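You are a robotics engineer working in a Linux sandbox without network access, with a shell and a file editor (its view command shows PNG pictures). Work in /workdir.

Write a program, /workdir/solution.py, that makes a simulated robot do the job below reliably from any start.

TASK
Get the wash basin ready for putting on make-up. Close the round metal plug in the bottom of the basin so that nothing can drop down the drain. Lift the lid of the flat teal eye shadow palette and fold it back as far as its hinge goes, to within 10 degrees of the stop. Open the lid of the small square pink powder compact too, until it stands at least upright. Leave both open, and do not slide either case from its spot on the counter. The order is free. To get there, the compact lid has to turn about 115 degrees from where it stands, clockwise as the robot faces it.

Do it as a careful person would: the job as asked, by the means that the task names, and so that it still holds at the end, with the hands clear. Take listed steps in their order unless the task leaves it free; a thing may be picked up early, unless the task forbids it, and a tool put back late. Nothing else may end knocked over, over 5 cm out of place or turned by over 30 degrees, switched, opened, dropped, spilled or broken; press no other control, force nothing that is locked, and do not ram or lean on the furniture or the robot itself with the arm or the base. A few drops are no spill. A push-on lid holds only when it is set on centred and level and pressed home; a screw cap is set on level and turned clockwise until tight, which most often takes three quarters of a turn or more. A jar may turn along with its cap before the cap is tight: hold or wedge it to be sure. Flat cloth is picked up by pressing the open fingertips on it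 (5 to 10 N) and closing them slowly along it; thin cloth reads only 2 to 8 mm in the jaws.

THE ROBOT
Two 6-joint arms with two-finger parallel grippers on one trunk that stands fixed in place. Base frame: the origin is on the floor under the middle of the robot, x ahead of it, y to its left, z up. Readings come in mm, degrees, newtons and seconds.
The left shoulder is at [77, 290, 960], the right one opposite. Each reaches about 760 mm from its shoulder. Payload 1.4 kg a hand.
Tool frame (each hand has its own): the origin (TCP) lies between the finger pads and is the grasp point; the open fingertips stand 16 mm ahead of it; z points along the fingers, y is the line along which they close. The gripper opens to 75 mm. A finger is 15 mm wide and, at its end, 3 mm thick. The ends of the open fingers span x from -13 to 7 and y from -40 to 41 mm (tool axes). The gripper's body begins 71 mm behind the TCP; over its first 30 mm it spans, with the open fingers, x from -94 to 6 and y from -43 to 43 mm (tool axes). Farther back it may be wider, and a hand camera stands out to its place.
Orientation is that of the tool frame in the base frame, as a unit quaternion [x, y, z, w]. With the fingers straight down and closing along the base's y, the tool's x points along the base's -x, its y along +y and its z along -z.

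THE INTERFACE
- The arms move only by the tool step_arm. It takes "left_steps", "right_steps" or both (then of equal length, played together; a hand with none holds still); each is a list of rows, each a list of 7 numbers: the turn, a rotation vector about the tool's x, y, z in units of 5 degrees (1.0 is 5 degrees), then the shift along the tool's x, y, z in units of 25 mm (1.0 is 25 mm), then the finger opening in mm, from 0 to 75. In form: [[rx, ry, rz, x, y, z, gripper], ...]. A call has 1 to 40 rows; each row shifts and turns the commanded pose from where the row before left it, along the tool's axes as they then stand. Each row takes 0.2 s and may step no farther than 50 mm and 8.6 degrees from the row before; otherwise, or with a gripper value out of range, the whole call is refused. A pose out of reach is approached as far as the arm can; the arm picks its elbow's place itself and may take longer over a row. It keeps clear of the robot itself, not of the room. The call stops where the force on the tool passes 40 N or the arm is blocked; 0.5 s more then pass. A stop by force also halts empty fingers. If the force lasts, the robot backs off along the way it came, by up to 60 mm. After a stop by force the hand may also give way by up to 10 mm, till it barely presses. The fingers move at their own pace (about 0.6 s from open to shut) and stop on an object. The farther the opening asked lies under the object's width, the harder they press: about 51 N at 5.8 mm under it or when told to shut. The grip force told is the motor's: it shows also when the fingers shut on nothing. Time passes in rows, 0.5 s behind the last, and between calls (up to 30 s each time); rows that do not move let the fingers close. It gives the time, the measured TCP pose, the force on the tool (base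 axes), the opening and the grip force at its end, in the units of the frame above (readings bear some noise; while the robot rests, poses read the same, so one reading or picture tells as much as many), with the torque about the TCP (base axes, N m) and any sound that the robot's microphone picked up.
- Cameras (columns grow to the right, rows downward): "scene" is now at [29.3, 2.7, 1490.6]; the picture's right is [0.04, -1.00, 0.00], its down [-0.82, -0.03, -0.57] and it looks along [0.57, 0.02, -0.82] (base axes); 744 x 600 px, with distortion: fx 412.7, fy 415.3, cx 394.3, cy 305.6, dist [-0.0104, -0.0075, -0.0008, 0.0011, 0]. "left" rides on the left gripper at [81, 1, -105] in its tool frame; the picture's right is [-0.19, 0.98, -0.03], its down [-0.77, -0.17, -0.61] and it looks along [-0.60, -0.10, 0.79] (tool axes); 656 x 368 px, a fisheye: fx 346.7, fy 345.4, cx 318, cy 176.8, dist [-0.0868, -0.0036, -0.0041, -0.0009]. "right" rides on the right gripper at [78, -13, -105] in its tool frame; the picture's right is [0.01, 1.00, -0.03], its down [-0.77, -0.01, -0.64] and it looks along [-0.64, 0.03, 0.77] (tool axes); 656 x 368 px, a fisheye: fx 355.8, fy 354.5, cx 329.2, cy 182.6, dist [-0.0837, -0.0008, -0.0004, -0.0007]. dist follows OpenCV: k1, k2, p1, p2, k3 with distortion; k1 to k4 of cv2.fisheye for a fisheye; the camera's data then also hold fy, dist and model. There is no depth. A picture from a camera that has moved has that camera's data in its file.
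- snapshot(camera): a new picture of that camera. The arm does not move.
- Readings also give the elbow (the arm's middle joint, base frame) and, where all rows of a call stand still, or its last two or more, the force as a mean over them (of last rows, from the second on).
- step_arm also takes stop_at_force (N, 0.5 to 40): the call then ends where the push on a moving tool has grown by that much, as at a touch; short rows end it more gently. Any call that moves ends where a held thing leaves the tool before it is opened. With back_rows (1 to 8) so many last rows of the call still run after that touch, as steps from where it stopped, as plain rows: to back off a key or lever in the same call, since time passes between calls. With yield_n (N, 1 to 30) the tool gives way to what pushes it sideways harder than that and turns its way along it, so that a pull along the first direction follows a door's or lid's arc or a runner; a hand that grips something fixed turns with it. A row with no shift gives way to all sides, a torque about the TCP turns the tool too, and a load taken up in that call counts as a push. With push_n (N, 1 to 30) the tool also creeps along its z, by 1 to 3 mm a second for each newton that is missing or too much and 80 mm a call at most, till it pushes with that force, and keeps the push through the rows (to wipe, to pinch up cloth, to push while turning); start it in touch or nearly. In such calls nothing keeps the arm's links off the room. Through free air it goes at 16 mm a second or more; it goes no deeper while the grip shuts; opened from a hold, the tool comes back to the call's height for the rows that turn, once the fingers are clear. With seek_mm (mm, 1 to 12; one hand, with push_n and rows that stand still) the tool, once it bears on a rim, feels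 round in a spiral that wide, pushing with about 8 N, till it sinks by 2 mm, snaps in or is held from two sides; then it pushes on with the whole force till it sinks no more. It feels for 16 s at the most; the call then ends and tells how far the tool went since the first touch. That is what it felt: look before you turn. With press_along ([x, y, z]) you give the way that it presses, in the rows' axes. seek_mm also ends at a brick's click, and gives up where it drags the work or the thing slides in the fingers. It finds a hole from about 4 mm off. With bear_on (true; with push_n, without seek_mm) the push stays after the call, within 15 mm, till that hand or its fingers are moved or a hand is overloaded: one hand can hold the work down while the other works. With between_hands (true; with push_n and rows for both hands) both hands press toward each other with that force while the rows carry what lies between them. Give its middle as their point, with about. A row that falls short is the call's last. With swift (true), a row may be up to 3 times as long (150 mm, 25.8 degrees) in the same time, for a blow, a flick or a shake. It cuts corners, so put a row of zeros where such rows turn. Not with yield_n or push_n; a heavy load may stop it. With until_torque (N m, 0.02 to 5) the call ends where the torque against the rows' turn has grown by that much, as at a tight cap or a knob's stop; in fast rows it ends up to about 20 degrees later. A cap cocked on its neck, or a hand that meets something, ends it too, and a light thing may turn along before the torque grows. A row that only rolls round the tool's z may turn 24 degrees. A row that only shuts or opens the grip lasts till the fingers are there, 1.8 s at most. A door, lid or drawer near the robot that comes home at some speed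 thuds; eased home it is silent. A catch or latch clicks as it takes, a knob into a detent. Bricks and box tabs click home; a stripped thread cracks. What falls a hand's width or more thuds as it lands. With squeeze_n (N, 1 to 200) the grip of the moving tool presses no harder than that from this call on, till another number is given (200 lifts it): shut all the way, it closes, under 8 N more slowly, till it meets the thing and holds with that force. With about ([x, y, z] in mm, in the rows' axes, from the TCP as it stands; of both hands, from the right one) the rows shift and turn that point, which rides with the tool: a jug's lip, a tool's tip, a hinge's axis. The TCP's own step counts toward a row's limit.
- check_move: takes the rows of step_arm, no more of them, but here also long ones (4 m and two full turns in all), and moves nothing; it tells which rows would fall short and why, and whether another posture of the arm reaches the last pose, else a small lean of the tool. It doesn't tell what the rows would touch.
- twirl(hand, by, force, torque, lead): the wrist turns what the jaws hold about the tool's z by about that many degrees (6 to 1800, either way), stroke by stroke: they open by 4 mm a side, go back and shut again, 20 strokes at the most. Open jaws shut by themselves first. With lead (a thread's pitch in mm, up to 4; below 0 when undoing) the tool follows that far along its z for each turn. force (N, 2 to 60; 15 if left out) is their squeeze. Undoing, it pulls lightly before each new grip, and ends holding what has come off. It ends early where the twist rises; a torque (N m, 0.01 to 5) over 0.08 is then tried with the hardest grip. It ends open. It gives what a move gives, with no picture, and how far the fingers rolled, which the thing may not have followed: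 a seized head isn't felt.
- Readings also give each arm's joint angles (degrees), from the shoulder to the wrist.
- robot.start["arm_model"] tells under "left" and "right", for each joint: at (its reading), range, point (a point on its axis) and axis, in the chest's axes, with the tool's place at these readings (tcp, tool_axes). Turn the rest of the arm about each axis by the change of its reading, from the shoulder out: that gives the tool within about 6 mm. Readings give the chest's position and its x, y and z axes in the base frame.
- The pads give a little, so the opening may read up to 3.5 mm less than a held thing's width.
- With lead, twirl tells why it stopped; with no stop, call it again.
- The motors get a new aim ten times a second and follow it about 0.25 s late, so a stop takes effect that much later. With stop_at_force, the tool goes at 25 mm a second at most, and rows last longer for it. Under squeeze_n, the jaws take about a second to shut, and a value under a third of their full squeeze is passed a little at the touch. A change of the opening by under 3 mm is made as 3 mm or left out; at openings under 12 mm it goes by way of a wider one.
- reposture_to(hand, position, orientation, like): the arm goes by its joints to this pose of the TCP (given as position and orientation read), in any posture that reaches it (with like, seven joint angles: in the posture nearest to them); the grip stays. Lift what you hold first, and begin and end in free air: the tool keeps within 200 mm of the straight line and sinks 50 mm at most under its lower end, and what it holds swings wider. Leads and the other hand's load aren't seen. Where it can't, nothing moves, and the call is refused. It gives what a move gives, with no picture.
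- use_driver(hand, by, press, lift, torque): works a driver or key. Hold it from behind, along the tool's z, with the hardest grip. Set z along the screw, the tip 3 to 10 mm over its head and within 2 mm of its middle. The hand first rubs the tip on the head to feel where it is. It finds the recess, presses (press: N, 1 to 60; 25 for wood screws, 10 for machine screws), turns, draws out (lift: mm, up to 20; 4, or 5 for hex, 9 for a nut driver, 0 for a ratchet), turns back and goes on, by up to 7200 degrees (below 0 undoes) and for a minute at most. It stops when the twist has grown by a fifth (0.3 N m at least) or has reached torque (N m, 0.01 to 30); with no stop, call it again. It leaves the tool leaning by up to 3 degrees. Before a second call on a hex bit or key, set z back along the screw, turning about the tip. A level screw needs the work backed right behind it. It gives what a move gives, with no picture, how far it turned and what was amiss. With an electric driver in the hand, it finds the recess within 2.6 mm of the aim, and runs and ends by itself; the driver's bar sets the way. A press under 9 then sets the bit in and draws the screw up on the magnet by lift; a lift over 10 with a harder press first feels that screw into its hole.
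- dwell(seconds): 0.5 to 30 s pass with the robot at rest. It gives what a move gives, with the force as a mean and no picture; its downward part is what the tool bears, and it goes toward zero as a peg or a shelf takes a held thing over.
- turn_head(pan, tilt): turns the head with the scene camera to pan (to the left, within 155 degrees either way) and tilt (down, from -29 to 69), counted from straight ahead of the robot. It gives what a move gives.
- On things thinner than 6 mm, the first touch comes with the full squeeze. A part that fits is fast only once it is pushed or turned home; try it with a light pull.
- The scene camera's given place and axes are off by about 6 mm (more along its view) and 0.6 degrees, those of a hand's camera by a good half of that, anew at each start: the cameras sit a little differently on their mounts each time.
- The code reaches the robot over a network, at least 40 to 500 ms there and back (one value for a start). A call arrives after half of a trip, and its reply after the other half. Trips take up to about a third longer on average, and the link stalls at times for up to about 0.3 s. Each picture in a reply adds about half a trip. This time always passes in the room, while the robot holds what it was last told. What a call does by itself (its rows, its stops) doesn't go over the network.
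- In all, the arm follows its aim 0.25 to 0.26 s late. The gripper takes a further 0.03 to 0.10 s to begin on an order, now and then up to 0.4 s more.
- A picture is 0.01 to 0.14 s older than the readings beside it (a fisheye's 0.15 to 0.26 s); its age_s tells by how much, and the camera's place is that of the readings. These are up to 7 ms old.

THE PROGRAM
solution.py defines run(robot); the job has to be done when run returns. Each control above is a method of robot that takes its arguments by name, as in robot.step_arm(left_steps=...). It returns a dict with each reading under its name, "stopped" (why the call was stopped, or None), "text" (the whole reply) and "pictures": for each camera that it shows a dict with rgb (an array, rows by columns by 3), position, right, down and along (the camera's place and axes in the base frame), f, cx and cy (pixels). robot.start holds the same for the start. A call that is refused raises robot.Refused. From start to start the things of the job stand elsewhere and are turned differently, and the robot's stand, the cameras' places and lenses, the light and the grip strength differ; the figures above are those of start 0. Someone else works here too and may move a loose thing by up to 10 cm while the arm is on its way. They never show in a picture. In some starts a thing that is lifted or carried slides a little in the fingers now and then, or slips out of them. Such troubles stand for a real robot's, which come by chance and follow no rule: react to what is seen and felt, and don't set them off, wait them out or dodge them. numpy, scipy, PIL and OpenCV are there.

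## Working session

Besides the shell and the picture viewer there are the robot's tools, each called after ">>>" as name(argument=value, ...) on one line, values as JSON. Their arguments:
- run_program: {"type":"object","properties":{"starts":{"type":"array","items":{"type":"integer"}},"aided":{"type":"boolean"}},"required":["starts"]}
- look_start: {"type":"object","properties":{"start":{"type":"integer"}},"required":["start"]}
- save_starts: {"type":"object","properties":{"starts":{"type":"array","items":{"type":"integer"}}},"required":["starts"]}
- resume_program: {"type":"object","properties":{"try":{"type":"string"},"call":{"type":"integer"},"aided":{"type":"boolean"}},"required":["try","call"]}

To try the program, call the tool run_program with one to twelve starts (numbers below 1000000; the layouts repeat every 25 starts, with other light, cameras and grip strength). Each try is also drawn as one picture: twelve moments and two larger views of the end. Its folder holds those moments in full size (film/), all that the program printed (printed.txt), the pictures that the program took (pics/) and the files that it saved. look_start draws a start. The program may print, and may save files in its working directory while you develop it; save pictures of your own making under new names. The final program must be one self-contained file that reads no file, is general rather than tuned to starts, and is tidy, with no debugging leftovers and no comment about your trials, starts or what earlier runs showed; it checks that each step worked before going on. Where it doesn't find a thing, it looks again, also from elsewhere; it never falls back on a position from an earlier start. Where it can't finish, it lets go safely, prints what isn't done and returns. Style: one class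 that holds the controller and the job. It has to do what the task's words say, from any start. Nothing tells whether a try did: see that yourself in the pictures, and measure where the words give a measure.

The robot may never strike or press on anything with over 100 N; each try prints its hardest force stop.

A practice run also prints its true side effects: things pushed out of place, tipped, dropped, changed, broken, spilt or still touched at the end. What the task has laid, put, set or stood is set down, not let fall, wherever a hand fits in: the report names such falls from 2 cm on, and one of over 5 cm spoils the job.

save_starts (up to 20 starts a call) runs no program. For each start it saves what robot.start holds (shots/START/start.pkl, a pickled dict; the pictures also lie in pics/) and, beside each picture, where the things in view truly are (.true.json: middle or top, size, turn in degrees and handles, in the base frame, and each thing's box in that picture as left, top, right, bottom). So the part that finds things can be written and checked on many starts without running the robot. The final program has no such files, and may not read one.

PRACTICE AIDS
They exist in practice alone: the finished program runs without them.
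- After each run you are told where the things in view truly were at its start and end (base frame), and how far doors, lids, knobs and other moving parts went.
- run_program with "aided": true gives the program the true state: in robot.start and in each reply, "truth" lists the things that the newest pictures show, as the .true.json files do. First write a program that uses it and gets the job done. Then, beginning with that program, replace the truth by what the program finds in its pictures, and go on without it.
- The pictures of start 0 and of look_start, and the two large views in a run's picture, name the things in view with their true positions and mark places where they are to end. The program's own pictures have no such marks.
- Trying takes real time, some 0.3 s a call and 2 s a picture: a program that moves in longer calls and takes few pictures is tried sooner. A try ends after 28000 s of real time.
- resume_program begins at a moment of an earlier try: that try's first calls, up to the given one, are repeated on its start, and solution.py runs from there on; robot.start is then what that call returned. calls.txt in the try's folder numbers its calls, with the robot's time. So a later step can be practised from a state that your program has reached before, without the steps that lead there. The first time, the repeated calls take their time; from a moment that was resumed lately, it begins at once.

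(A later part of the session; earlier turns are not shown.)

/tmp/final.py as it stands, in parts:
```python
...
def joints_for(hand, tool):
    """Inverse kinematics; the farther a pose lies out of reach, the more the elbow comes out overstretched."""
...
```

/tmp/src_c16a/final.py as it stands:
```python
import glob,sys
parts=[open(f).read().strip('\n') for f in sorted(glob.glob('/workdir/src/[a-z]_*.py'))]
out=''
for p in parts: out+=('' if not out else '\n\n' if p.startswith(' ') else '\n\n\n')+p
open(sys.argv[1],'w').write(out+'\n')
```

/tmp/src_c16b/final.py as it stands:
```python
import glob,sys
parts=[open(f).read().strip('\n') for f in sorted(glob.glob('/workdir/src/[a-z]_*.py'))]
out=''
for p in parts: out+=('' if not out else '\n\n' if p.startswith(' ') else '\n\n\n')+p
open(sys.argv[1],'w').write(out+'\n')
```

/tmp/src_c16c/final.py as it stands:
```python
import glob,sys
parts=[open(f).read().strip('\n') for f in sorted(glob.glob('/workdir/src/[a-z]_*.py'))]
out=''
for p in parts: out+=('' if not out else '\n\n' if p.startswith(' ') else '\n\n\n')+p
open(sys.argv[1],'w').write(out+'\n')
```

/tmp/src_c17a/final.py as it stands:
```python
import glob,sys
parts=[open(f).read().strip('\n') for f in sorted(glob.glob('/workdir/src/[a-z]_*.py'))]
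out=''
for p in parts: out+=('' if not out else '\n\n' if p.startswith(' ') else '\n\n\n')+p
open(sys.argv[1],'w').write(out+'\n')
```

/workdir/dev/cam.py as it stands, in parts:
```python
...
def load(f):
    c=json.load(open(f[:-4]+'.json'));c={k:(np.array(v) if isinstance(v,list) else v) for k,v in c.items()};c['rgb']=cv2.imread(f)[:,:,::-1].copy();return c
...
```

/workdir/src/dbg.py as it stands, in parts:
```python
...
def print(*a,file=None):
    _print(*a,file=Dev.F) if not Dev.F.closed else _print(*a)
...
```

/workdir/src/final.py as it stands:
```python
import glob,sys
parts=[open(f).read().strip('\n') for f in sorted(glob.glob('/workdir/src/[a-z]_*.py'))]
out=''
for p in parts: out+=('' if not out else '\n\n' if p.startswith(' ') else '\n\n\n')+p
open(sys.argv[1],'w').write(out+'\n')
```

```bash
cd /workdir; dev/tr $(ls runs | tail -1 | cut -d_ -f1)
```

```text
== runs/115_start300 329 586.6 s step_arm
ROOM [ -6.3 -13.2   3. ] -0.3
SIGHT right [ 585.8 -120.5  688.9] [12.   5.   1.9] slack 33
PRESS right 7 aim [ 585.8 -120.5  688.9] level 687
DROP 16.0
SETTING (0, 15, 1) 119 24
PINCH r base exp 58.9 got 62.5 out 0.0
PINCH r base exp 58.9 got 59.3 out 4.0
PINCH l faces exp 7.8 got 6.3 out 0.0
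DOWN compact 119
SEEN compact lid 115 [-1. -1.] 0.0 true 115 off [-2.  0.  0.] yaw 0
SETTING (np.float64(-52.78113151729802), 65, -1) 119 2
PINCH r faces exp 7.3 got 9.5 out 0.0
DOWN palette 119
SEEN palette lid 116 [7. 2.] -5.0 true 115 off [7. 1. 0.] yaw -6
== runs/115_start302 357 562.4 s step_arm
ROOM [ 5.5 17.6 -8. ] -0.7
SIGHT left [704.2 194.7 701.1] [  6.5 -17.3  14.1] slack 3
SIGHT left [700.  194.6 707.9] [-4.2 -0.1  6.8] slack 27
PRESS left 7 aim [700.  194.6 707.9] level 706
DROP 14.5
SETTING (0, 0, 1) 119 25
PINCH r faces exp 7.5 got 6.2 out 0.0
DOWN compact 119
SEEN compact lid 114 [-13.   6.] -3.0 true 115 off [-14.   6.   0.] yaw -4
PINCH r faces exp 7.5 got 6.0 out 0.0
DOWN compact 116
SEEN compact lid 112 [ 6. -3.] -1.0 true 115 off [ 6. -3.  0.] yaw -2
SETTING (0, 65, -1) 119 3
DOWN palette 119
SEEN palette lid 116 [ 4. 10.] 1.0 true 115 off [6. 9. 0.] yaw 0
== runs/115_start303 461 942.5 s step_arm
ROOM [-17.3   3.2   8. ] -0.1
SIGHT right [721.3 -34.4 672.6] [ 47.5  -5.5 -14.4] slack -31
SIGHT left [719.  -39.1 684.6] [ 45.2 -10.1  -2.4] slack -39
SIGHT right [751.1 -54.7 661.2] [ 29.8 -20.3 -11.4] slack -16
Trying again: closing the plug, as the plug is out of reach.
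SIGHT right [723.3 -35.8 672.1] [ 49.5  -6.8 -14.9] slack -32
SIGHT left [717.6 -41.3 681.6] [ 43.8 -12.4  -5.4] slack -39
SIGHT right [747.  -55.  655.9] [ 23.7 -19.2 -16.2] slack -14
Trying again: closing the plug, as the right camera doesn't make out the plug.
SIGHT right [722.3 -34.3 672.2] [ 48.4  -5.3 -14.8] slack -32
SIGHT left [713.9 -37.7 689.6] [40.1 -8.8  2.6] slack -34
SIGHT left [693.5 -58.  699.5] [-20.4 -20.3   9.9] slack 16
74 TEXT the left wrist leant on something, up to 14 N
74 TEXT stopped in row 15 (left hand): the arm was blocked (hand on something outside); the commanded pose is now the measured one
75 TEXT the left wrist leant on something, up to 10 N
PRESS left 7 aim [693.5 -58.  699.5] level 728
DROP 5.5
SIGHT left [688.5 -21.  727.8] [-5. 37.  0.] slack 28
91 TEXT the left wrist leant on something, up to 5 N
Not done: closing the plug, as the left arm is in something's way.
PINCH r lid exp 62.4 got 63.6 out 0.0
SETTING (0, 55, -1) 103 13
PINCH r faces exp 7.7 got 6.5 out 0.0
DOWN compact 103
SEEN compact lid 107 [-2. -2.] -1.0 true 107 off [-2. -3.  0.] yaw -1
AT [0. 0.] 0.0 true -0 off [0. 0. 0.] yaw 0
  PLAN 89 cost 113 [-19.  35.] to [24.  0.] 15.0
AT [0. 0.] 0.0 true -0 off [0. 0. 0.] yaw 0
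  PLAN -44 cost 35 [-36. -35.] to [-14.  -4.] -15.0
AT [-13.  -1.] -8.0 true -0 off [-12.   0.   1.] yaw -9
  PLAN -29.0 cost 46 [19. 35.] to [10.  2.] -22.0
AT [11. -3.] -23.0 true -0 off [11. -2.  1.] yaw -24
  PLAN -19.0 cost 9 [-51. -34.] to [-3.  4.] -42.0
PINCH l lid exp 69.0 got 70.8 out 0.0
SETTING (np.float64(-26.055037908665355), 15, 1) 53 -22
DOWN palette 53
SEEN palette lid 52 [ 0. -4.] -0.0 true 51 off [ 0. -3.  0.] yaw -2
SPREAD
  WAY [ 0.  -2.  16.5] [ 34.2 -60.4 -72. ] [  0.  -56.7  47.6] score 11
SEEN palette lid 115 [ 1. -6.] -2.0 true 115 off [ 1. -5.  1.] yaw -3
== runs/115_start312 303 542.5 s step_arm
ROOM [1.9 7.4 1. ] 0.4
SIGHT left [626.    2.8 683.3] [-7.1  3.2 -3.7] slack 12
PRESS left 7 aim [626.    2.8 683.3] level 685
DROP 15.0
SETTING (0, -50, 1) 119 20
DOWN compact 119
SEEN compact lid 117 [-0.  1.] -2.0 true 115 off [-0.  2.  0.] yaw -2
SETTING (0, -60, 1) 119 19
DOWN palette 119
SEEN palette lid 115 [-10.   3.] 1.0 true 115 off [-7.  3.  0.] yaw 1
== runs/115_start313 437 874.8 s step_arm
ROOM [-5.2  7.7 -1. ] 0.1
SIGHT left [590.2 -48.1 699.4] [ -3.9 -17.2  12.4] slack 16
PRESS left 7 aim [590.2 -48.1 699.4] level 698
DROP 15.5
SETTING (0, 0, -1) 88 -5
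PINCH r faces exp 7.2 got 5.8 out 0.0
DOWN compact 88
SEEN compact lid 85 [ 2. -0.] 1.0 true 85 off [ 3. -0.  0.] yaw 1
SPREAD
  WAY [ 0.  15.6 15.5] [-17.4 -55.1 -81.6] [  0.  -57.1  38.5] score 24
SEEN compact lid 116 [ 3. -1.] 0.0 true 115 off [ 3. -1.  0.] yaw 0
AT [0. 0.] 0.0 true -0 off [0. 0. 0.] yaw 0
  PLAN 19 cost 18 [-37.  36.] to [-14. -12.] 19.0
AT [0. 0.] 0.0 true -0 off [0. 0. 0.] yaw 0
  PLAN -89 cost 49 [20. 36.] to [-15. -18.] -15.0
SETTING (0, 20, -1) 119 23
PINCH r base exp 71.8 got 74.5 out 0.0
PINCH r base exp 71.8 got 74.5 out 4.0
Trying again, as the right hand has missed the palette.
PINCH r base exp 71.8 got 74.3 out 0.0
PINCH l faces exp 7.5 got 6.2 out 0.0
DOWN palette 119
SEEN palette lid 117 [ 4. -1.] 0.0 true 115 off [ 3. -3.  0.] yaw -2
== runs/115_start314 355 625.9 s step_arm
ROOM [-5.5 -4.4 -9. ] -0.1
SIGHT left [619.7 -35.1 708.5] [ 18.7 -24.7  21.5] slack -8
SIGHT left [618.1 -22.9 704.9] [-1.6 12.2 -3.5] slack 43
PRESS left 7 aim [618.1 -22.9 704.9] level 711
DROP 16.0
SETTING (0, 55, -1) 119 16
PINCH r faces exp 7.2 got 5.7 out 0.0
DOWN compact 119
SEEN compact lid 115 [-3. -2.] 1.0 true 115 off [-2. -1.  0.] yaw 0
SETTING (0, 50, -1) 119 20
PINCH l lid exp 65.5 got 68.0 out 0.0
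Trying again, as the palette has slipped from a hand.
DOWN palette 119
SEEN palette lid 117 [1. 4.] 1.0 true 115 off [1. 2. 0.] yaw -1
== runs/115_start315 373 600.8 s step_arm
ROOM [ 10.2 -11.9   1. ] -0.2
SIGHT right [ 631.1 -113.1  680.8] [-2.9 11.4 -6.2] slack 19
PRESS right 7 aim [ 631.1 -113.1  680.8] level 687
DROP 16.0
SETTING (0, 0, 1) 119 25
FREE right 0 13.5
 now 9.9
116 TEXT stopped in row 9 (left hand): the held thing left the tool; the commanded pose is now the measured one
Trying again, as the compact has slipped from a hand.
138 TEXT stopped in row 9 (left hand): the held thing left the tool; the commanded pose is now the measured one
Trying again, as the compact has slipped from a hand.
FREE right 1.5 10.1
 now 11.7
PINCH l faces exp 7.6 got 5.9 out 0.0
DOWN compact 119
SEEN compact lid 115 [ 1. -4.] -1.0 true 115 off [ 0. -4.  0.] yaw -2
SETTING (0, 45, -1) 119 20
DOWN palette 119
SEEN palette lid 117 [6. 0.] 5.0 true 115 off [ 3. -1.  0.] yaw 2
== runs/115_start316 345 598.0 s step_arm
ROOM [ 5.2  7.1 -7. ] 0.4
SIGHT right [576.2 -73.8 689.7] [ -8.5 -15.2   2.7] slack 49
PRESS right 7 aim [576.2 -73.8 689.7] level 694
DROP 16.0
SETTING (0, 0, 1) 119 25
PINCH l faces exp 7.2 got 5.8 out 0.0
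DOWN compact 119
SEEN compact lid 116 [-4. -4.] -1.0 true 115 off [-4. -4.  0.] yaw -2
AT [0. 0.] 0.0 true -0 off [0. 0. 0.] yaw 0
  PLAN 14 cost 43 [-53.  36.] to [ -6. -10.] 14.0
SETTING (0, 55, -1) 119 20
DOWN palette 119
SEEN palette lid 117 [2. 4.] 2.0 true 115 off [ 0.  0. -1.] yaw -0
== runs/115_start317 293 589.9 s step_arm
ROOM [ 2.  -3.8 -2. ] -0.2
SIGHT left [495.6 397.2 687.6] [ 4.5 10.   0.6] slack 54
PRESS left 7 aim [495.6 397.2 687.6] level 691
DROP 15.5
SETTING (0, 70, -1) 119 16
PINCH r faces exp 7.8 got 6.3 out 0.0
DOWN compact 119
SEEN compact lid 115 [-3. -0.] 1.0 true 115 off [-2.  0.  0.] yaw 1
PINCH l lid exp 72.3 got 70.7 out 0.0
SETTING (0, 25, -1) 119 22
PINCH l faces exp 7.4 got 6.0 out 0.0
DOWN palette 119
SEEN palette lid 116 [1. 5.] -0.0 true 115 off [1. 4. 0.] yaw 1
== runs/115_start318 316 591.5 s step_arm
ROOM [ 2.8  6.  -7. ] -0.5
SIGHT left [550.6 -20.4 692.1] [-7.8  0.6  5.1] slack 45
PRESS left 7 aim [550.6 -20.4 692.1] level 696
DROP 15.0
SETTING (0, -55, 1) 103 14
DOWN compact 103
SEEN compact lid 104 [-2. -2.] -3.0 true 105 off [-2. -2.  0.] yaw -3
PINCH l corner exp 20.3 got 18.9 out 0.0
SETTING (0, 5, -1) 130 -4
Trying again, as the lid doesn't stand as expected.
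PINCH l faces exp 7.8 got 6.3 out 0.0
DOWN palette 130
SEEN palette lid 117 [ 1. -4.] -2.0 true 115 off [ 0. -2.  0.] yaw -3
== runs/115_start319 364 501.9 s step_arm
ROOM [8.1 3.6 7. ] -0.7
SIGHT left [611.6 -23.3 692.5] [-6.6 -5.   5.5] slack 11
PRESS left 7 aim [611.6 -23.3 692.5] level 691
DROP 15.0
SETTING (0, 0, 1) 119 25
PINCH r faces exp 6.9 got 5.6 out 0.0
DOWN compact 119
SEEN compact lid 116 [-2. -1.] -1.0 true 115 off [-2. -1.  0.] yaw -1
SETTING (0, 20, -1) 119 23
258 TEXT left hand out of reach, approached as far as the arm can: row 8 (row 8: the arm can't take that pose from this posture; short by 22.0 mm and 4.0 degre
259 TEXT left hand out of reach, approached as far as the arm can: row 21 (row 21: joint 6 at its end (1 is at the shoulder); short by 14.0 mm and 4.0 degrees)
260 TEXT left hand out of reach, approached as far as the arm can: row 2 (row 2: joint 6 at its end (1 is at the shoulder); short by 6.0 mm and 1.0 degrees)
Trying again, as the left arm was stopped on its way.
263 TEXT left hand out of reach, approached as far as the arm can: row 2 (row 2: joint 6 at its end (1 is at the shoulder); short by 7.0 mm and 1.0 degrees)
264 TEXT left hand out of reach, approached as far as the arm can: row 2 (row 2: joint 6 at its end (1 is at the shoulder); short by 7.0 mm and 1.0 degrees)
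265 TEXT left hand out of reach, approached as far as the arm can: row 2 (row 2: joint 6 at its end (1 is at the shoulder); short by 7.0 mm and 1.0 degrees)
Trying again, as the left arm was stopped on its way.
268 TEXT left hand out of reach, approached as far as the arm can: row 2 (row 2: joint 6 at its end (1 is at the shoulder); short by 7.0 mm and 1.0 degrees)
269 TEXT left hand out of reach, approached as far as the arm can: row 2 (row 2: joint 6 at its end (1 is at the shoulder); short by 7.0 mm and 1.0 degrees)
270 TEXT left hand out of reach, approached as far as the arm can: row 2 (row 2: joint 6 at its end (1 is at the shoulder); short by 6.0 mm and 1.0 degrees)
Trying again, as the left arm was stopped on its way.
273 TEXT left hand out of reach, approached as far as the arm can: row 2 (row 2: joint 6 at its end (1 is at the shoulder); short by 6.0 mm and 1.0 degrees)
274 TEXT left hand out of reach, approached as far as the arm can: row 2 (row 2: joint 6 at its end (1 is at the shoulder); short by 6.0 mm and 1.0 degrees)
275 TEXT left hand out of reach, approached as far as the arm can: row 2 (row 2: joint 6 at its end (1 is at the shoulder); short by 6.0 mm and 1.0 degrees)
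Trying again, as the left arm was stopped on its way.
278 TEXT left hand out of reach, approached as far as the arm can: row 2 (row 2: joint 6 at its end (1 is at the shoulder); short by 6.0 mm and 0.0 degrees)
279 TEXT left hand out of reach, approached as far as the arm can: row 2 (row 2: joint 6 at its end (1 is at the shoulder); short by 6.0 mm and 0.0 degrees)
280 TEXT left hand out of reach, approached as far as the arm can: row 2 (row 2: joint 6 at its end (1 is at the shoulder); short by 6.0 mm and 0.0 degrees)
Trying again, as the left arm was stopped on its way.
283 TEXT left hand out of reach, approached as far as the arm can: row 2 (row 2: joint 6 at its end (1 is at the shoulder); short by 6.0 mm and 0.0 degrees)
284 TEXT left hand out of reach, approached as far as the arm can: row 2 (row 2: joint 6 at its end (1 is at the shoulder); short by 6.0 mm and 0.0 degrees)
285 TEXT left hand out of reach, approached as far as the arm can: row 2 (row 2: joint 6 at its end (1 is at the shoulder); short by 6.0 mm and 0.0 degrees)
Trying again, as the left arm was stopped on its way.
288 TEXT left hand out of reach, approached as far as the arm can: row 2 (row 2: joint 6 at its end (1 is at the shoulder); short by 5.0 mm and 0.0 degrees)
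289 TEXT left hand out of reach, approached as far as the arm can: row 2 (row 2: joint 6 at its end (1 is at the shoulder); short by 5.0 mm and 0.0 degrees)
290 TEXT left hand out of reach, approached as far as the arm can: row 2 (row 2: joint 6 at its end (1 is at the shoulder); short by 5.0 mm and 0.0 degrees)
Trying again, as the left arm was stopped on its way.
293 TEXT left hand out of reach, approached as far as the arm can: row 2 (row 2: joint 6 at its end (1 is at the shoulder); short by 5.0 mm and 0.0 degrees)
294 TEXT left hand out of reach, approached as far as the arm can: row 2 (row 2: joint 6 at its end (1 is at the shoulder); short by 5.0 mm and 0.0 degrees)
295 TEXT left hand out of reach, approached as far as the arm can: row 2 (row 2: joint 6 at its end (1 is at the shoulder); short by 5.0 mm and 0.0 degrees)
297 TEXT left hand out of reach, approached as far as the arm can: row 2 (row 2: joint 6 at its end (1 is at the shoulder); short by 5.0 mm and 0.0 degrees)
298 TEXT left hand out of reach, approached as far as the arm can: row 2 (row 2: joint 6 at its end (1 is at the shoulder); short by 5.0 mm and 0.0 degrees)
299 TEXT left hand out of reach, approached as far as the arm can: row 2 (row 2: joint 6 at its end (1 is at the shoulder); short by 5.0 mm and 0.0 degrees)
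Trying again: opening the palette, as the left arm was stopped on its way.
304 TEXT left hand out of reach, approached as far as the arm can: row 2 (row 2: joint 6 at its end (1 is at the shoulder); short by 14.0 mm and 3.0 degrees)
307 TEXT left hand out of reach, approached as far as the arm can: row 2 (row 2: joint 6 at its end (1 is at the shoulder); short by 10.0 mm and 3.0 degrees)
310 TEXT left hand out of reach, approached as far as the arm can: row 1 (row 1: joint 6 at its end (1 is at the shoulder); short by 4.0 mm and 0.0 degrees)
311 TEXT left hand out of reach, approached as far as the arm can: row 1 (row 1: joint 6 at its end (1 is at the shoulder); short by 4.0 mm and 0.0 degrees)
312 TEXT left hand out of reach, approached as far as the arm can: row 2 (row 2: joint 6 at its end (1 is at the shoulder); short by 7.0 mm and 1.0 degrees)
Trying again: opening the palette, as the left arm was stopped on its way.
317 TEXT left hand out of reach, approached as far as the arm can: row 1 (row 1: joint 6 at its end (1 is at the shoulder); short by 6.0 mm and 1.0 degrees)
320 TEXT left hand out of reach, approached as far as the arm can: row 2 (row 2: joint 6 at its end (1 is at the shoulder); short by 9.0 mm and 2.0 degrees)
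323 TEXT left hand out of reach, approached as far as the arm can: row 1 (row 1: joint 6 at its end (1 is at the shoulder); short by 4.0 mm and 0.0 degrees)
324 TEXT left hand out of reach, approached as far as the arm can: row 1 (row 1: joint 6 at its end (1 is at the shoulder); short by 4.0 mm and 0.0 degrees)
325 TEXT left hand out of reach, approached as far as the arm can: row 1 (row 1: joint 6 at its end (1 is at the shoulder); short by 4.0 mm and 0.0 degrees)
Not done: opening the palette, as the left arm was stopped on its way.
330 TEXT left hand out of reach, approached as far as the arm can: row 1 (row 1: joint 6 at its end (1 is at the shoulder); short by 6.0 mm and 1.0 degrees)
333 TEXT left hand out of reach, approached as far as the arm can: row 1 (row 1: joint 6 at its end (1 is at the shoulder); short by 4.0 mm and 1.0 degrees)
336 TEXT left hand out of reach, approached as far as the arm can: row 1 (row 1: joint 6 at its end (1 is at the shoulder); short by 4.0 mm and 0.0 degrees)
337 TEXT left hand out of reach, approached as far as the arm can: row 1 (row 1: joint 6 at its end (1 is at the shoulder); short by 4.0 mm and 0.0 degrees)
338 TEXT left hand out of reach, approached as far as the arm can: row 1 (row 1: joint 6 at its end (1 is at the shoulder); short by 4.0 mm and 0.0 degrees)
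Trying again: putting the shut palette straight, as the left arm was stopped on its way.
343 TEXT left hand out of reach, approached as far as the arm can: row 1 (row 1: joint 6 at its end (1 is at the shoulder); short by 6.0 mm and 1.0 degrees)
346 TEXT left hand out of reach, approached as far as the arm can: row 1 (row 1: joint 6 at its end (1 is at the shoulder); short by 5.0 mm and 1.0 degrees)
349 TEXT left hand out of reach, approached as far as the arm can: row 1 (row 1: joint 6 at its end (1 is at the shoulder); short by 5.0 mm and 1.0 degrees)
350 TEXT left hand out of reach, approached as far as the arm can: row 1 (row 1: joint 6 at its end (1 is at the shoulder); short by 5.0 mm and 1.0 degrees)
351 TEXT left hand out of reach, approached as far as the arm can: row 1 (row 1: joint 6 at its end (1 is at the shoulder); short by 5.0 mm and 1.0 degrees)
Trying again: putting the shut palette straight, as the left arm was stopped on its way.
356 TEXT left hand out of reach, approached as far as the arm can: row 1 (row 1: joint 6 at its end (1 is at the shoulder); short by 5.0 mm and 1.0 degrees)
359 TEXT left hand out of reach, approached as far as the arm can: row 1 (row 1: joint 6 at its end (1 is at the shoulder); short by 4.0 mm and 1.0 degrees)
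362 TEXT left hand out of reach, approached as far as the arm can: row 1 (row 1: joint 6 at its end (1 is at the shoulder); short by 5.0 mm and 1.0 degrees)
363 TEXT left hand out of reach, approached as far as the arm can: row 1 (row 1: joint 6 at its end (1 is at the shoulder); short by 5.0 mm and 1.0 degrees)
364 TEXT left hand out of reach, approached as far as the arm can: row 1 (row 1: joint 6 at its end (1 is at the shoulder); short by 5.0 mm and 1.0 degrees)
Not done: putting the shut palette straight, as the left arm was stopped on its way.
== runs/115_start320 353 573.9 s step_arm
ROOM [-5.7 -3.5  8. ] -0.2
SIGHT right [551.2 -88.6 677.5] [ -0.3 -15.5  -9.5] slack 45
PRESS right 7 aim [551.2 -88.6 677.5] level 678
DROP 16.0
SETTING (0, 10, -1) 53 -14
FREE right 0 14.6
 now 10.1
PINCH l faces exp 6.8 got 5.4 out 0.0
DOWN compact 53
SEEN compact lid 47 [ 5. -1.] 0.0 true 47 off [ 5. -2.  0.] yaw 1
SPREAD
  WAY [ 0.  14.2 14.5] [  8.7 -55.7 -82.6] [  0.  -53.1  35.8] score 24
SEEN compact lid 114 [7. 0.] 0.0 true 115 off [8. 0. 0.] yaw 0
SETTING (0, 40, -1) 119 21
PINCH l faces exp 7.6 got 6.3 out 0.0
DOWN palette 119
SEEN palette lid 115 [3. 4.] -0.0 true 115 off [1. 4. 0.] yaw 0
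```

```bash
cd /workdir; cat dev/lg2.py; dev/tr 115_start319 all | sed -n '/TAKE palette/,/^260/p' | cut -c1-130; python - <<'E'
exec(open('/workdir/dev/vw.py').read())
L=pickle.load(open('runs/115_start319/log.pkl','rb'))['log']
for r in L:
    if 236<=r['n']<=265 and r['h']=='left': print(r['n'],r['h'][0],r['q'],joints_for(r['h'],r['tool']),r['tool'][:3,3],r['g'],r['stop'] and r['stop'][:20])
st=pickle.load(open('shots/300/start.pkl','rb'))
print([j['range'] for j in st['arm_model']['left']['joints']] if 'joints' in st['arm_model']['left'] else st['arm_model']['left'])
E
```

```text
exec(open('/workdir/dev/vw.py').read())
d=dirs(sys.argv[1])[-1];L=pickle.load(open(d+'/log.pkl','rb'))
for e in L['log']:
    if int(sys.argv[2])<=e['n']<=int(sys.argv[3]): print(e['n'],e['h'][0],e['tool'][:3,3],'q',e['q'].round(),'lag',e['lag'],e['g'],(e['stop'] or '')[:30])
TAKE palette left [-30.   -1.   13.9] [ 86.6   7.  -49.5] score 3.0
160 l sup 0.97 k1.046 L0 [-90.1  -7.8  73.3] y [ 0 56 11] 74.8 -0.0
162 l sup 0.96 k1.046 L0 [-81.1  -9.6  63.6] y [ 0 56 11] 74.8 -0.0
164 l sup 0.80 k1.046 L0 [-53.6  -7.2  51. ] y [ 0 56 11] 74.8 -0.0
167 l sup 0.52 k1.046 L0 [-28.2  -6.3  42.4] y [ 0 56 11] 74.8 -0.0
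169 l sup 0.87 k1.046 L0 [-30.   -6.5  24.7] y [ 0 56 11] 74.8 -0.0
173 l sup 0.85 k1.046 L0 [-32.7   0.7  26.6] y [ 0 56 13] 74.8 -0.0
177 l sup 0.82 k1.046 L0 [-31.4  -1.7  14.1] y [ 0 57  8] 74.8 -0.0
179 l sup 0.84 k1.046 L0 [-31.3  -1.7  14.1] y [ 1 57  8] 74.8 -0.0
182 l sup 0.84 k1.040 L0 [-30.1  -0.9  12.9] y [ 1 57  4] 72.2 -0.0
MARK up184 184 288.8
SETTING (0, 20, -1) 119 23
186 l sup 0.87 k1.040 L0 [-32.6  -1.9  12.8] y [ 1 57  4] 72.2 -0.0
188 l sup 0.85 k1.040 L0 [-32.6  -1.5  13.1] y [ 0 57  4] 72.2 -0.0
TAKE palette right [18.  -0.   5.6] [55.9  1.  82.9] score 32.0
190 r sup 0.88 k1.040 L0 [  5.9 -33.1 -67.7] y [  2  53 -20] 74.8 -0.0
192 r sup 0.91 k1.040 L0 [  6.7  -5.4 -48.7] y [  1  56 -11] 74.8 -0.0
195 r sup 0.86 k1.040 L0 [ 15.1  -7.3 -34.3] y [  0  56 -11] 74.8 -0.0
197 r sup 0.87 k1.040 L0 [ 17.8  -7.5 -20.5] y [  0  56 -11] 74.8 -0.0
201 r sup 0.75 k1.040 L0 [13.9 -9.5 -0.8] y [  1  56 -10] 74.8 -0.0
204 r sup 0.78 k1.040 L0 [17.6 -0.4 -1.6] y [  0  56 -11] 74.8 -0.0
206 r sup 0.78 k1.040 L0 [18.4  0.5  5.4] y [ 1 57  0] 74.8 -0.0
208 r sup 0.78 k1.040 L0 [18.5  0.6  5.5] y [ 1 57  0] 74.8 -0.0
211 r sup 0.85 k1.040 L0 [18.5  0.   5.5] y [ 1 57  4] 72.2 -0.0
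214 r sup 0.87 k1.040 L0 [18.6  0.1  5.4] y [ 1 57  5] 72.2 -0.0
217 r sup 0.76 k1.040 L0 [18.5  0.3  5.3] y [ 1 57  4] 72.2 0.0
TAKE palette left [-22.   -0.1  15.2] [ 55.9   2.9 -82.9] score 26.0
219 l sup 0.98 k1.040 L0 [-92.9 -24.8  80.9] y [-2 55 15] 75.0 0.0
222 l sup 1.00 k1.040 L0 [-77.2  -7.7  67.2] y [-1 56 10] 75.0 0.0
224 l sup 0.97 k1.040 L0 [-44.7  -7.7  52.7] y [ 0 56 11] 75.0 0.0
228 l sup 0.99 k1.040 L0 [-23.1 -10.2  39.7] y [ 0 56 11] 75.0 0.0
232 l sup 0.97 k1.040 L0 [-22.8  -5.6  39.9] y [-1 56 11] 75.0 -0.0
234 l sup 0.88 k1.040 L0 [-22.5  -5.2  22.4] y [ 0 56 11] 75.0 -0.0
237 l sup 0.88 k1.040 L0 [-22.5   0.3  22.4] y [ 0 56 11] 75.0 -0.0
241 l sup 0.61 k1.040 L0 [-22.4   1.1  14.2] y [ 0 57  2] 75.0 -0.0
245 l sup 0.58 k1.040 L0 [-21.5   0.6  13.3] y [ 1 57  2] 75.0 -0.0
248 l sup 0.60 k1.040 L0 [-21.5   0.6  13.5] y [ 1 57  2] 71.6 -0.0
254 r sup 0.62 k1.040 L60 [17.4  0.3  4. ] y [ 1 57  2] 71.8 55.7
257 r sup 0.56 k1.040 L59 [16.5 -1.2 -0.8] y [ 0 57  1] 71.8 55.6
TAKE palette left [  0.  -15.1  56.7] [ 34.2 -47.  -81.4] score 22.0
258 TEXT left hand out of reach, approached as far as the arm can: row 8 (row 8: the arm can't take that pose from this posture; s
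259 TEXT left hand out of reach, approached as far as the arm can: row 21 (row 21: joint 6 at its end (1 is at the shoulder); shor
260 TEXT left hand out of reach, approached as far as the arm can: row 2 (row 2: joint 6 at its end (1 is at the shoulder); short 
236 l [ 11.8 -20.4 138.    2.5  51.   77.9] [ 11.8 -20.5 138.    2.5  51.1  78. ] [ 345.7   99.2 1051.1] 75.0 None
238 l [ 13.1 -20.9 148.5 -18.6  51.4  90.4] [ 13.1 -20.9 148.6 -18.6  51.4  90.4] [ 343.6   92.2 1047.4] 75.0 None
239 l [ 13.1 -20.9 148.5 -18.8  51.4  90.5] [ 13.  -20.9 148.5 -18.7  51.3  90.5] [ 344.    92.4 1047.8] 75.0 None
240 l [ 13.1 -20.9 148.5 -18.8  51.4  90.5] [ 13.  -20.9 148.5 -18.7  51.3  90.5] [ 344.    92.4 1047.8] 75.0 None
242 l [ 13.1 -20.9 148.5 -18.7  51.5  90. ] [ 13.  -20.9 148.5 -18.7  51.4  90. ] [ 343.9   92.4 1047.3] 75.0 None
243 l [ 13.1 -20.9 148.5 -18.6  51.5  89.8] [ 13.1 -20.9 148.4 -18.5  51.4  89.7] [ 344.    92.3 1047.2] 75.0 None
244 l [ 13.2 -20.9 148.4 -19.1  51.8  89.7] [ 13.2 -20.8 148.3 -19.   51.7  89.6] [ 345.1   91.9 1048.4] 75.0 None
246 l [ 13.3 -20.9 148.4 -19.1  51.9  89.7] [ 13.2 -20.8 148.3 -18.9  51.8  89.6] [ 345.    91.7 1048.5] 72.0 None
247 l [ 13.3 -20.9 148.4 -19.1  51.9  89.7] [ 13.2 -20.8 148.3 -19.   51.8  89.6] [ 345.    91.7 1048.4] 71.6 None
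249 l [ 14.1 -14.4 117.   34.1  59.1  57.9] [ 14.1 -14.4 117.1  34.1  59.1  57.9] [ 346.5  107.  1060.5] 71.2 None
252 l [ 14.2 -14.3 116.5  34.6  59.5  56.8] [ 14.2 -14.3 116.6  34.5  59.5  56.8] [ 346.9  107.7 1060.8] 75.0 None
253 l [  5.2 -19.6 110.   51.6  54.3  48.2] [  5.3 -19.6 110.   51.5  54.3  48.1] [ 318.4  152.1 1099.2] 75.0 None
255 l [ 10.4 -30.9  96.6  10.5  67.9   1.3] [ 10.3 -31.   96.7  10.5  67.8   1.3] [ 358.1  181.3 1353.2] 75.0 None
258 l [-16.  -54.9 100.8   9.8  77.   26.8] [ 163.6  -36.6  103.  -121.9  103.4 -152.9] [ 220.3  286.8 1423.7] 75.0 out of reach
259 l [-97.7 -51.3 106.8 -61.1  95.9 116.8] [ 81.7 -45.6 107.4 -55.9  84.  -62.6] [  90.5  239.6 1553.5] 75.0 out of reach
260 l [-97.5 -51.3 106.9 -62.2  95.7 116.8] [ 82.3 -45.7 107.5 -54.9  84.1 -63. ] [  90.8  236.5 1552.5] 75.0 out of reach
261 l [-97.5 -51.3 106.9 -62.2  95.7 116.8] [ 82.3 -45.7 107.5 -54.9  84.1 -63. ] [  90.8  236.5 1552.5] 75.0 None
263 l [-96.8 -50.8 106.9 -63.7  95.  116.8] [ 83.4 -46.1 107.4 -53.5  84.9 -63.3] [  92.1  234.5 1551.6] 75.0 out of reach
264 l [-96.9 -50.8 106.9 -64.1  94.2 116.9] [ 83.3 -46.2 107.3 -52.9  85.8 -63.4] [  95.1  233.6 1550.8] 75.0 out of reach
265 l [-96.7 -50.4 106.9 -65.3  92.9 117. ] [ 83.5 -46.5 107.3 -51.5  87.  -63.3] [  98.4  232.2 1549.5] 75.0 out of reach
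{'at': [32.43, 18.29, 0.0, 82.67, 79.88, 90.33, 32.18], 'range': [[-148.0, 173.0], [-88.0, 118.0], [0.0, 0.0], [2.0, 175.0], [-88.0, 88.0], [2.0, 178.0], [-118.0, 118.0]], 'point': [[60.0, 300.0, -40.9], [76.9, 289.3, 0.0], [76.9, 289.3, 0.0], [146.8, 244.8, 250.7], [359.4, 109.7, 263.0], [391.9, 89.2, 188.4], [358.2, 110.8, 153.7]], 'axis': [[0.0, 0.0, -1.0], [0.5362, 0.8441, 0.0], [0.0, 0.0, 0.0], [0.5362, 0.8441, 0.0], [0.5362, 0.8441, 0.0], [0.844, -0.5362, -0.0147], [0.0093, -0.0127, 0.9999]], 'slides': [False, False, False, False, False, False, False], 'tcp': [313.0, 112.6, 23.1], 'tool_axes': [[-0.9999, 0.0043, 0.0093], [0.0044, 0.9999, 0.0127], [-0.0093, 0.0127, -0.9999]]}
```

```bash
cd /workdir; ls; wc -l src/*.py; python src/final.py /workdir/solution.py; wc -l solution.py; python dev/lint.py solution.py
```

```text
dev
pics
runs
shots
solution.py
src
start0
   167 src/a_head.py
   369 src/b_view.py
   190 src/b_ways.py
   268 src/c_robot.py
    99 src/d_job.py
    99 src/dbg.py
   370 src/e_case.py
    65 src/f_plug.py
     5 src/final.py
   228 src/g_run.py
  1860 total
1755 solution.py
undefined: set() unused: set()
```

```bash
cd /workdir; cat src/c_robot.py
```

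```text
class Basin:
    """The controller and the job."""

    def __init__(self, robot):
        self.robot = robot
        self.state = dict(robot.start)
        self.aim = {hand: self.tool(hand) for hand in HANDS}
        self.opening = {hand: 75.0 for hand in HANDS}
        self.way = {hand: np.zeros(6) for hand in HANDS}  # the sense in which each joint has last turned
        self.mount = {}  # by hand: the camera's pose in the tool frame
        self.held = {}  # by hand: the case that it holds, in the tool frame
        self.exits = {}  # by hand: the way out for fingers that are at a case
        self.seen = self.first_view = self.untouched = self.room = None
        self.bottle_front = 20  # how far behind the plug the soap bottle may begin
        self.homes = {}  # by kind: the case before it was first touched
        self.lids = {}  # by kind: how far the case on the counter is open
        self.slipped = []  # points of the palette's rim where a push has failed
        self.tries_left = 0
        self.chance = np.random.default_rng(0)

    # ---- readings

    def tool(self, hand):
        return pose(self.state[hand + "_position"], Rotation.from_quat(self.state[hand + "_orientation"]).as_matrix())

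    def joints(self, hand):
        read = np.delete(self.state[hand + "_joint angles"], 2)
        return read + np.clip(joints_for(hand, self.tool(hand)) - read, -0.3, 0.3) / 3

    def width(self, hand):
        return self.state[hand + "_gripper_width"]

    def lag(self, hand):
        """How far each joint stays behind its aim."""
        return joints_for(hand, self.aim[hand]) - self.joints(hand)

    def check_holds(self):
        lost = [self.held.pop(hand) for hand, held in list(self.held.items()) if self.width(hand) < 0.6 * held.width]
        if lost:
            raise RuntimeError(f"the {lost[0].kind} has slipped from a hand")

    def look(self, name):
        self.state.update(self.robot.snapshot(camera=name))
        shot = self.state["pictures"][name]
        u, _, v = np.linalg.svd(np.column_stack([shot["right"], shot["down"], shot["along"]]))
        camera = self.tool(name) @ self.mount[name] if name in self.mount else pose(shot["position"], u @ v)
        matrix = np.array([[shot["f"], 0, shot["cx"]], [0, shot["fy"], shot["cy"]], [0, 0, 1]])
        self.seen = SimpleNamespace(rgb=np.asarray(shot["rgb"], np.float32), camera=camera, matrix=matrix,
                                    dist=np.array(shot["dist"], float), fisheye=shot["model"] == "fisheye")
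        return self.seen

    # ---- motion

    def follow(self, paths, **options):
        """Plays a list of poses for each hand named. Returns why it stopped early, or None."""
        count = max(len(path) for path in paths.values())
        for first in range(0, count, 40):
            steps, aims = {}, {}
            for hand, path in paths.items():
                aims[hand], steps[hand + "_steps"] = self.aim[hand], []
                for index in range(first, min(count, first + 40)):
                    target = path[min(index, len(path) - 1)]
                    change = inverse(aims[hand]) @ target
                    row = np.r_[twist(change) / 5, change[:3, 3] / 25, self.opening[hand]]
                    steps[hand + "_steps"].append(row.tolist())
                    turned = joints_for(hand, target) - joints_for(hand, aims[hand])
                    aims[hand], self.way[hand] = target, np.clip(self.way[hand] + turned / JOINT_PLAY, -1, 1)
            self.state.update(self.robot.step_arm(**steps, **options))
            self.aim.update(aims)
            reason = self.state["stopped"] or ("out of reach" if "out of reach" in self.state["text"] else None)
            if reason:
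                self.aim.update({hand: self.tool(hand) for hand in paths})
            self.check_holds()
            if reason:
                return reason
        return None

    def line(self, hand, *targets, mm=25, degrees=6):
        """Poses on straight lines from the hand's aim through the targets."""
        start, path = self.aim[hand], []
        for target in targets:
            shift, spun = target[:3, 3] - start[:3, 3], twist(target @ inverse(start))
            count = int(max(np.linalg.norm(shift) / mm, np.linalg.norm(spun) / degrees)) + 1
            path += [nudge(np.r_[shift, spun] * step / count, start[:3, 3]) @ start for step in range(1, count + 1)]
            start = target
        return path

    def sweep(self, hand, *postures):
        """Poses that take the joints evenly from the hand's aim through the postures."""
        start, path = joints_for(hand, self.aim[hand]), []
        for posture in postures:
            count = int(np.abs(posture - start).max() / 5) + 1
            path += [chain(hand, q)[0] for q in np.linspace(start, posture, count + 1)[1:]]
            start = posture
        return self.line(hand, *path, mm=48, degrees=8.4)

    def move(self, hand, *targets, mm=25, degrees=6, **options):
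        return self.follow({hand: self.line(hand, *targets, mm=mm, degrees=degrees)}, **options)

    def grip(self, hand, opening, **options):
        self.opening[hand] = float(opening)
        self.follow({hand: [self.aim[hand]] * 2}, **options)
        return self.width(hand)

    def open_wide(self, hand):
        """Shuts and opens the empty jaws until they go to their very end, which they don't do every time."""
        for _ in range(7):
            if self.width(hand) > 74.85:
                return
            self.grip(hand, 0)
            self.grip(hand, 75)

    @staticmethod
    def loaded(hand, tool, force):
        """The aim at which the soft arm, staying in this pose, exerts a force with its fingertips."""
        q = joints_for(hand, tool)
        return chain(hand, q + np.degrees(force @ jacobian(hand, q, TIP)[:3] / JOINT_STIFFNESS))[0]

    def press_on(self, hand, force):
        """Pushes with the fingertips for a moment. A hand that holds the work pushes back."""
        shares = np.r_[np.linspace(0, 1, 9), 1, 1, np.linspace(1, 0.15, 6)]
        forces = {hand: force, **{holder: -force for holder in self.held}}
        self.follow({side: [self.loaded(side, self.aim[side], share * forces[side]) for share in shares]
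                     for side in forces})

    def settle(self, hand, target, point=TIP, tries=4, within=1.5, mm=8, **guard):
        """Brings a tool point to its place in the target pose, leaving the last millimetres to the light joints."""
        goal, wanted = apply(target, point), self.posture(hand, target, point)
        for _ in range(tries):
            q, here = self.joints(hand), apply(self.tool(hand), point)
            change = wanted - q
            miss = np.linalg.norm(goal - here)
            coarse = miss > 9 or abs(change[1:4].sum()) > 3.5 or np.abs(change[[0, 4, 5]]).max() > 4
            change *= np.abs(change) > ([0.35, 0.5, 0, 0, 0, 0.4] if coarse else [0.5, 90, 90, 90, 0, 0.6])
            rest = goal - here - apply(chain(hand, q + change)[0], point) + apply(chain(hand, q)[0], point)
            light = np.radians(jacobian(hand, q + change, point)[:3]) * [0, 0, 1, 1, 1, 0]
            change += light.T @ np.linalg.solve(light @ light.T + 0.3 * np.eye(3),
                                                rest - 0.3 * (not coarse) * (goal - here))
            lead = self.lag(hand) + JOINT_PLAY * (np.sign(change) - self.way[hand]) * (np.abs(change) > 0.5)
            lead = np.clip(lead, -MOST_LEAD, MOST_LEAD)
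            count = int(max(miss / mm, np.abs(change).max() / 4)) + 1
            postures = [q + lead + change * min(1, step / count) for step in range(1, count + 2)]
            eased = postures[-1] - JOINT_PLAY * np.eye(6)[1] * (np.sign(change[1]) or self.way[hand][1])
            path = [chain(hand, posture)[0] for posture in postures + [eased, eased]]
            if (self.move(hand, *path, mm=45, **guard) and not guard) or "leant" in self.state["text"]:
                raise RuntimeError(f"the {hand} arm is in something's way")
            if np.linalg.norm(apply(self.tool(hand), point) - goal) < within:
                return

    # ---- planning

    @staticmethod
    def spheres(hand, posture):
        """Centres and radii of spheres that cover the arm down to the gripper's body."""
        tool, points, directions = chain(hand, posture)
        motor = apply(pose(points[4], axes(-MIRROR[hand] * directions[4], directions[3])),
                      list(product((-17, 17), (-17, 17), [81])))
        centres = np.vstack([apply(tool, HAND_SPHERES[:, :3]), motor, np.linspace(points[2], points[3], 5)])
        return centres, np.r_[HAND_SPHERES[:, 3], [16] * 4, 50, [42] * 4]

    def room_gap(self, points):
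        """Distance of points from the robot's table, the walls and the fittings behind the bowl."""
        p = apply(inverse(self.room), points)
        taps = from_box(p, [60, -115, 0], [220, 60, 95])
        shelf = from_box(p, [135, -270, 215], [220, -85, 440])
        bottle = from_box(p, [self.bottle_front, -250, 0], [220, -155, 185])
        switches = from_box(p, [-290, 315, 360], [-190, 340, 440])
        door_frame = from_box(p, [-400, 331, -800], [-315, 340, 1200])
        table = from_box(points, [-200, -520, 880], [200, 520, 922])
        wall = 340 - p[:, 1] + np.maximum(0, -450 - p[:, 0])
        return np.min([wall, 205 - p[:, 0], taps, shelf, bottle, switches, door_frame, table], axis=0)

    def clearance(self, hand, posture):
        """The arm's distance from the room; the counter, whose height is seen best, counts as 15 mm lower."""
        centres, radii = self.spheres(hand, posture)
        p = apply(inverse(self.room), centres)
        p[:, 2] += bowl_depth(p[:, :2])
        counter = from_box(p, [-240, -285, -800], [220, 340, 0])
        return (np.minimum(self.room_gap(centres), 15 + np.where(counter > 0, counter, p[:, 2])) - radii).min()

    @staticmethod
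    def slack(posture):
        """Degrees left to the nearest joint limit, or millimetres to the stretched arm."""
        bend = posture[2] - STRAIGHT_ELBOW
        return min((posture - JOINT_RANGE[:, 0]).min(), (JOINT_RANGE[:, 1] - posture).min(), bend * abs(bend) / 51)

    def posture(self, hand, target, point=TIP):
        """The joints for a pose. Where it is just out of reach, the tool tilts about a point."""
        def tilted(x):
            return joints_for(hand, target @ nudge(np.r_[ORIGIN, x * [0.25, 1, 0.25]], point))

        x = least_squares(lambda x: np.r_[x / 5, max(0, 5 - self.slack(tilted(x)))], ORIGIN).x
        if self.slack(tilted(x)) < 1 or np.linalg.norm(x) > 30:
            raise RuntimeError("a pose is out of reach")
        return tilted(x)

    def aside(self, hand, target):
        """A pose in free air, shifted as far as it takes to keep the arm clear of the room."""
        def crowding(shift):
            return np.r_[shift / 8, max(0, 25 - self.clearance(hand, joints_for(hand, pose(shift) @ target)))]

        return pose(least_squares(crowding, ORIGIN).x) @ target

    def viewpoints(self, hand, target, distance=230):
        """Postures from which the hand's camera sees a point, the best first."""
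        found = []
        choices = product(range(0, 360, 20), (40, 50, 60, 70), (-60, -30, 0, 30, 60), (0, 60))
        for azimuth, elevation, roll, more in choices:
            sight = spin(2, np.radians(azimuth)) @ spin(1, np.radians(elevation)) @ X
            rotation = axes(sight, -Z) @ spin(2, np.radians(roll)) @ spin(1, np.radians(45))
            posture = joints_for(hand, pose(target - (distance + more) * sight - rotation @ EYE, rotation))
            if self.slack(posture) > 6 and (gap := self.clearance(hand, posture)) > 35:
                found.append((0.15 * (abs(roll) + more) + 0.05 * abs(posture[5]) - elevation - min(gap, 60), posture))
        return [posture for _, posture in sorted(found, key=lambda item: item[0])]

    def tip_spheres(self, hand, posture):
        """Centres and radii of spheres that cover the fingers and what they hold."""
        balls = np.vstack([FINGER_SPHERES] + ([case_spheres(self.held[hand])] if hand in self.held else []))
        return apply(chain(hand, posture)[0], balls[:, :3]), balls[:, 3]

    def route(self, hand, goal):
        """Postures that lead to a goal, by a detour where the room or the other arm is in the way."""
        def parts(side, posture):
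            return [np.concatenate(both) for both in zip(self.spheres(side, posture), self.tip_spheres(side, posture))]

        def margins(posture):
            centres, radii = self.tip_spheres(hand, posture)
            free = (np.minimum(self.room_gap(centres), centres[:, 2] - self.room[2, 3] - 70) - radii).min()
            upright = (chain(hand, posture)[0] @ held.frame)[2, 2] if held and held.grip.part == "faces" else 1
            return self.clearance(hand, posture), free, sphere_gap(parts(hand, posture), other), 40 + 50 * upright

        def risk(stations):
            gaps = np.array([margins(q) for a, b in zip(stations, stations[1:]) for q in np.linspace(a, b, 10)])
            strides = np.repeat(np.abs(np.diff(stations, axis=0)).max(1), 10) / 9
            gone = np.cumsum(strides * (np.arange(len(gaps)) % 10 > 0))[:, None]
            wanted = np.minimum(np.minimum(gaps[0] + 0.5 * gone, gaps[-1] + 0.5 * (gone[-1] - gone)), 40)
            return (wanted - gaps).max()

        held, other = self.held.get(hand), parts(OTHER[hand], self.joints(OTHER[hand]))
        best, least = np.linspace(self.joints(hand), goal, 4), np.inf
        for attempt in range(250):
            trial = best.copy()
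            if attempt:
                size, scatter = self.chance.uniform(), self.chance.normal(0, 14, (2, 6))
                trial[1:3] += size * (scatter + self.chance.uniform(0, 0.4) * (PARKED - best[1:3]))
                trial[1:3] = np.clip(trial[1:3], JOINT_RANGE[:, 0] + [14, 14, 25, 14, 14, 14], JOINT_RANGE[:, 1] - 14)
            cost = risk(trial)
            if cost < least - 1:
                best, least = trial, cost
            if least < 4:
                break
        return best[1:]

    def travel(self, hand, goal):
        for _ in range(3):
            if np.abs(goal - self.joints(hand)).max() < 2:
                return
            reason = self.follow({hand: self.sweep(hand, *self.route(hand, goal))})
            if reason and "force" in reason:
                break
            if not reason:
                # In free air a large lag can only mean that the aim on record has drifted from the robot's own.
                lead = np.clip(self.lag(hand), -MOST_LEAD / 2, MOST_LEAD / 2)
                self.aim[hand] = chain(hand, self.joints(hand) + lead)[0]
                return
        raise RuntimeError(f"the {hand} arm was stopped on its way")
```

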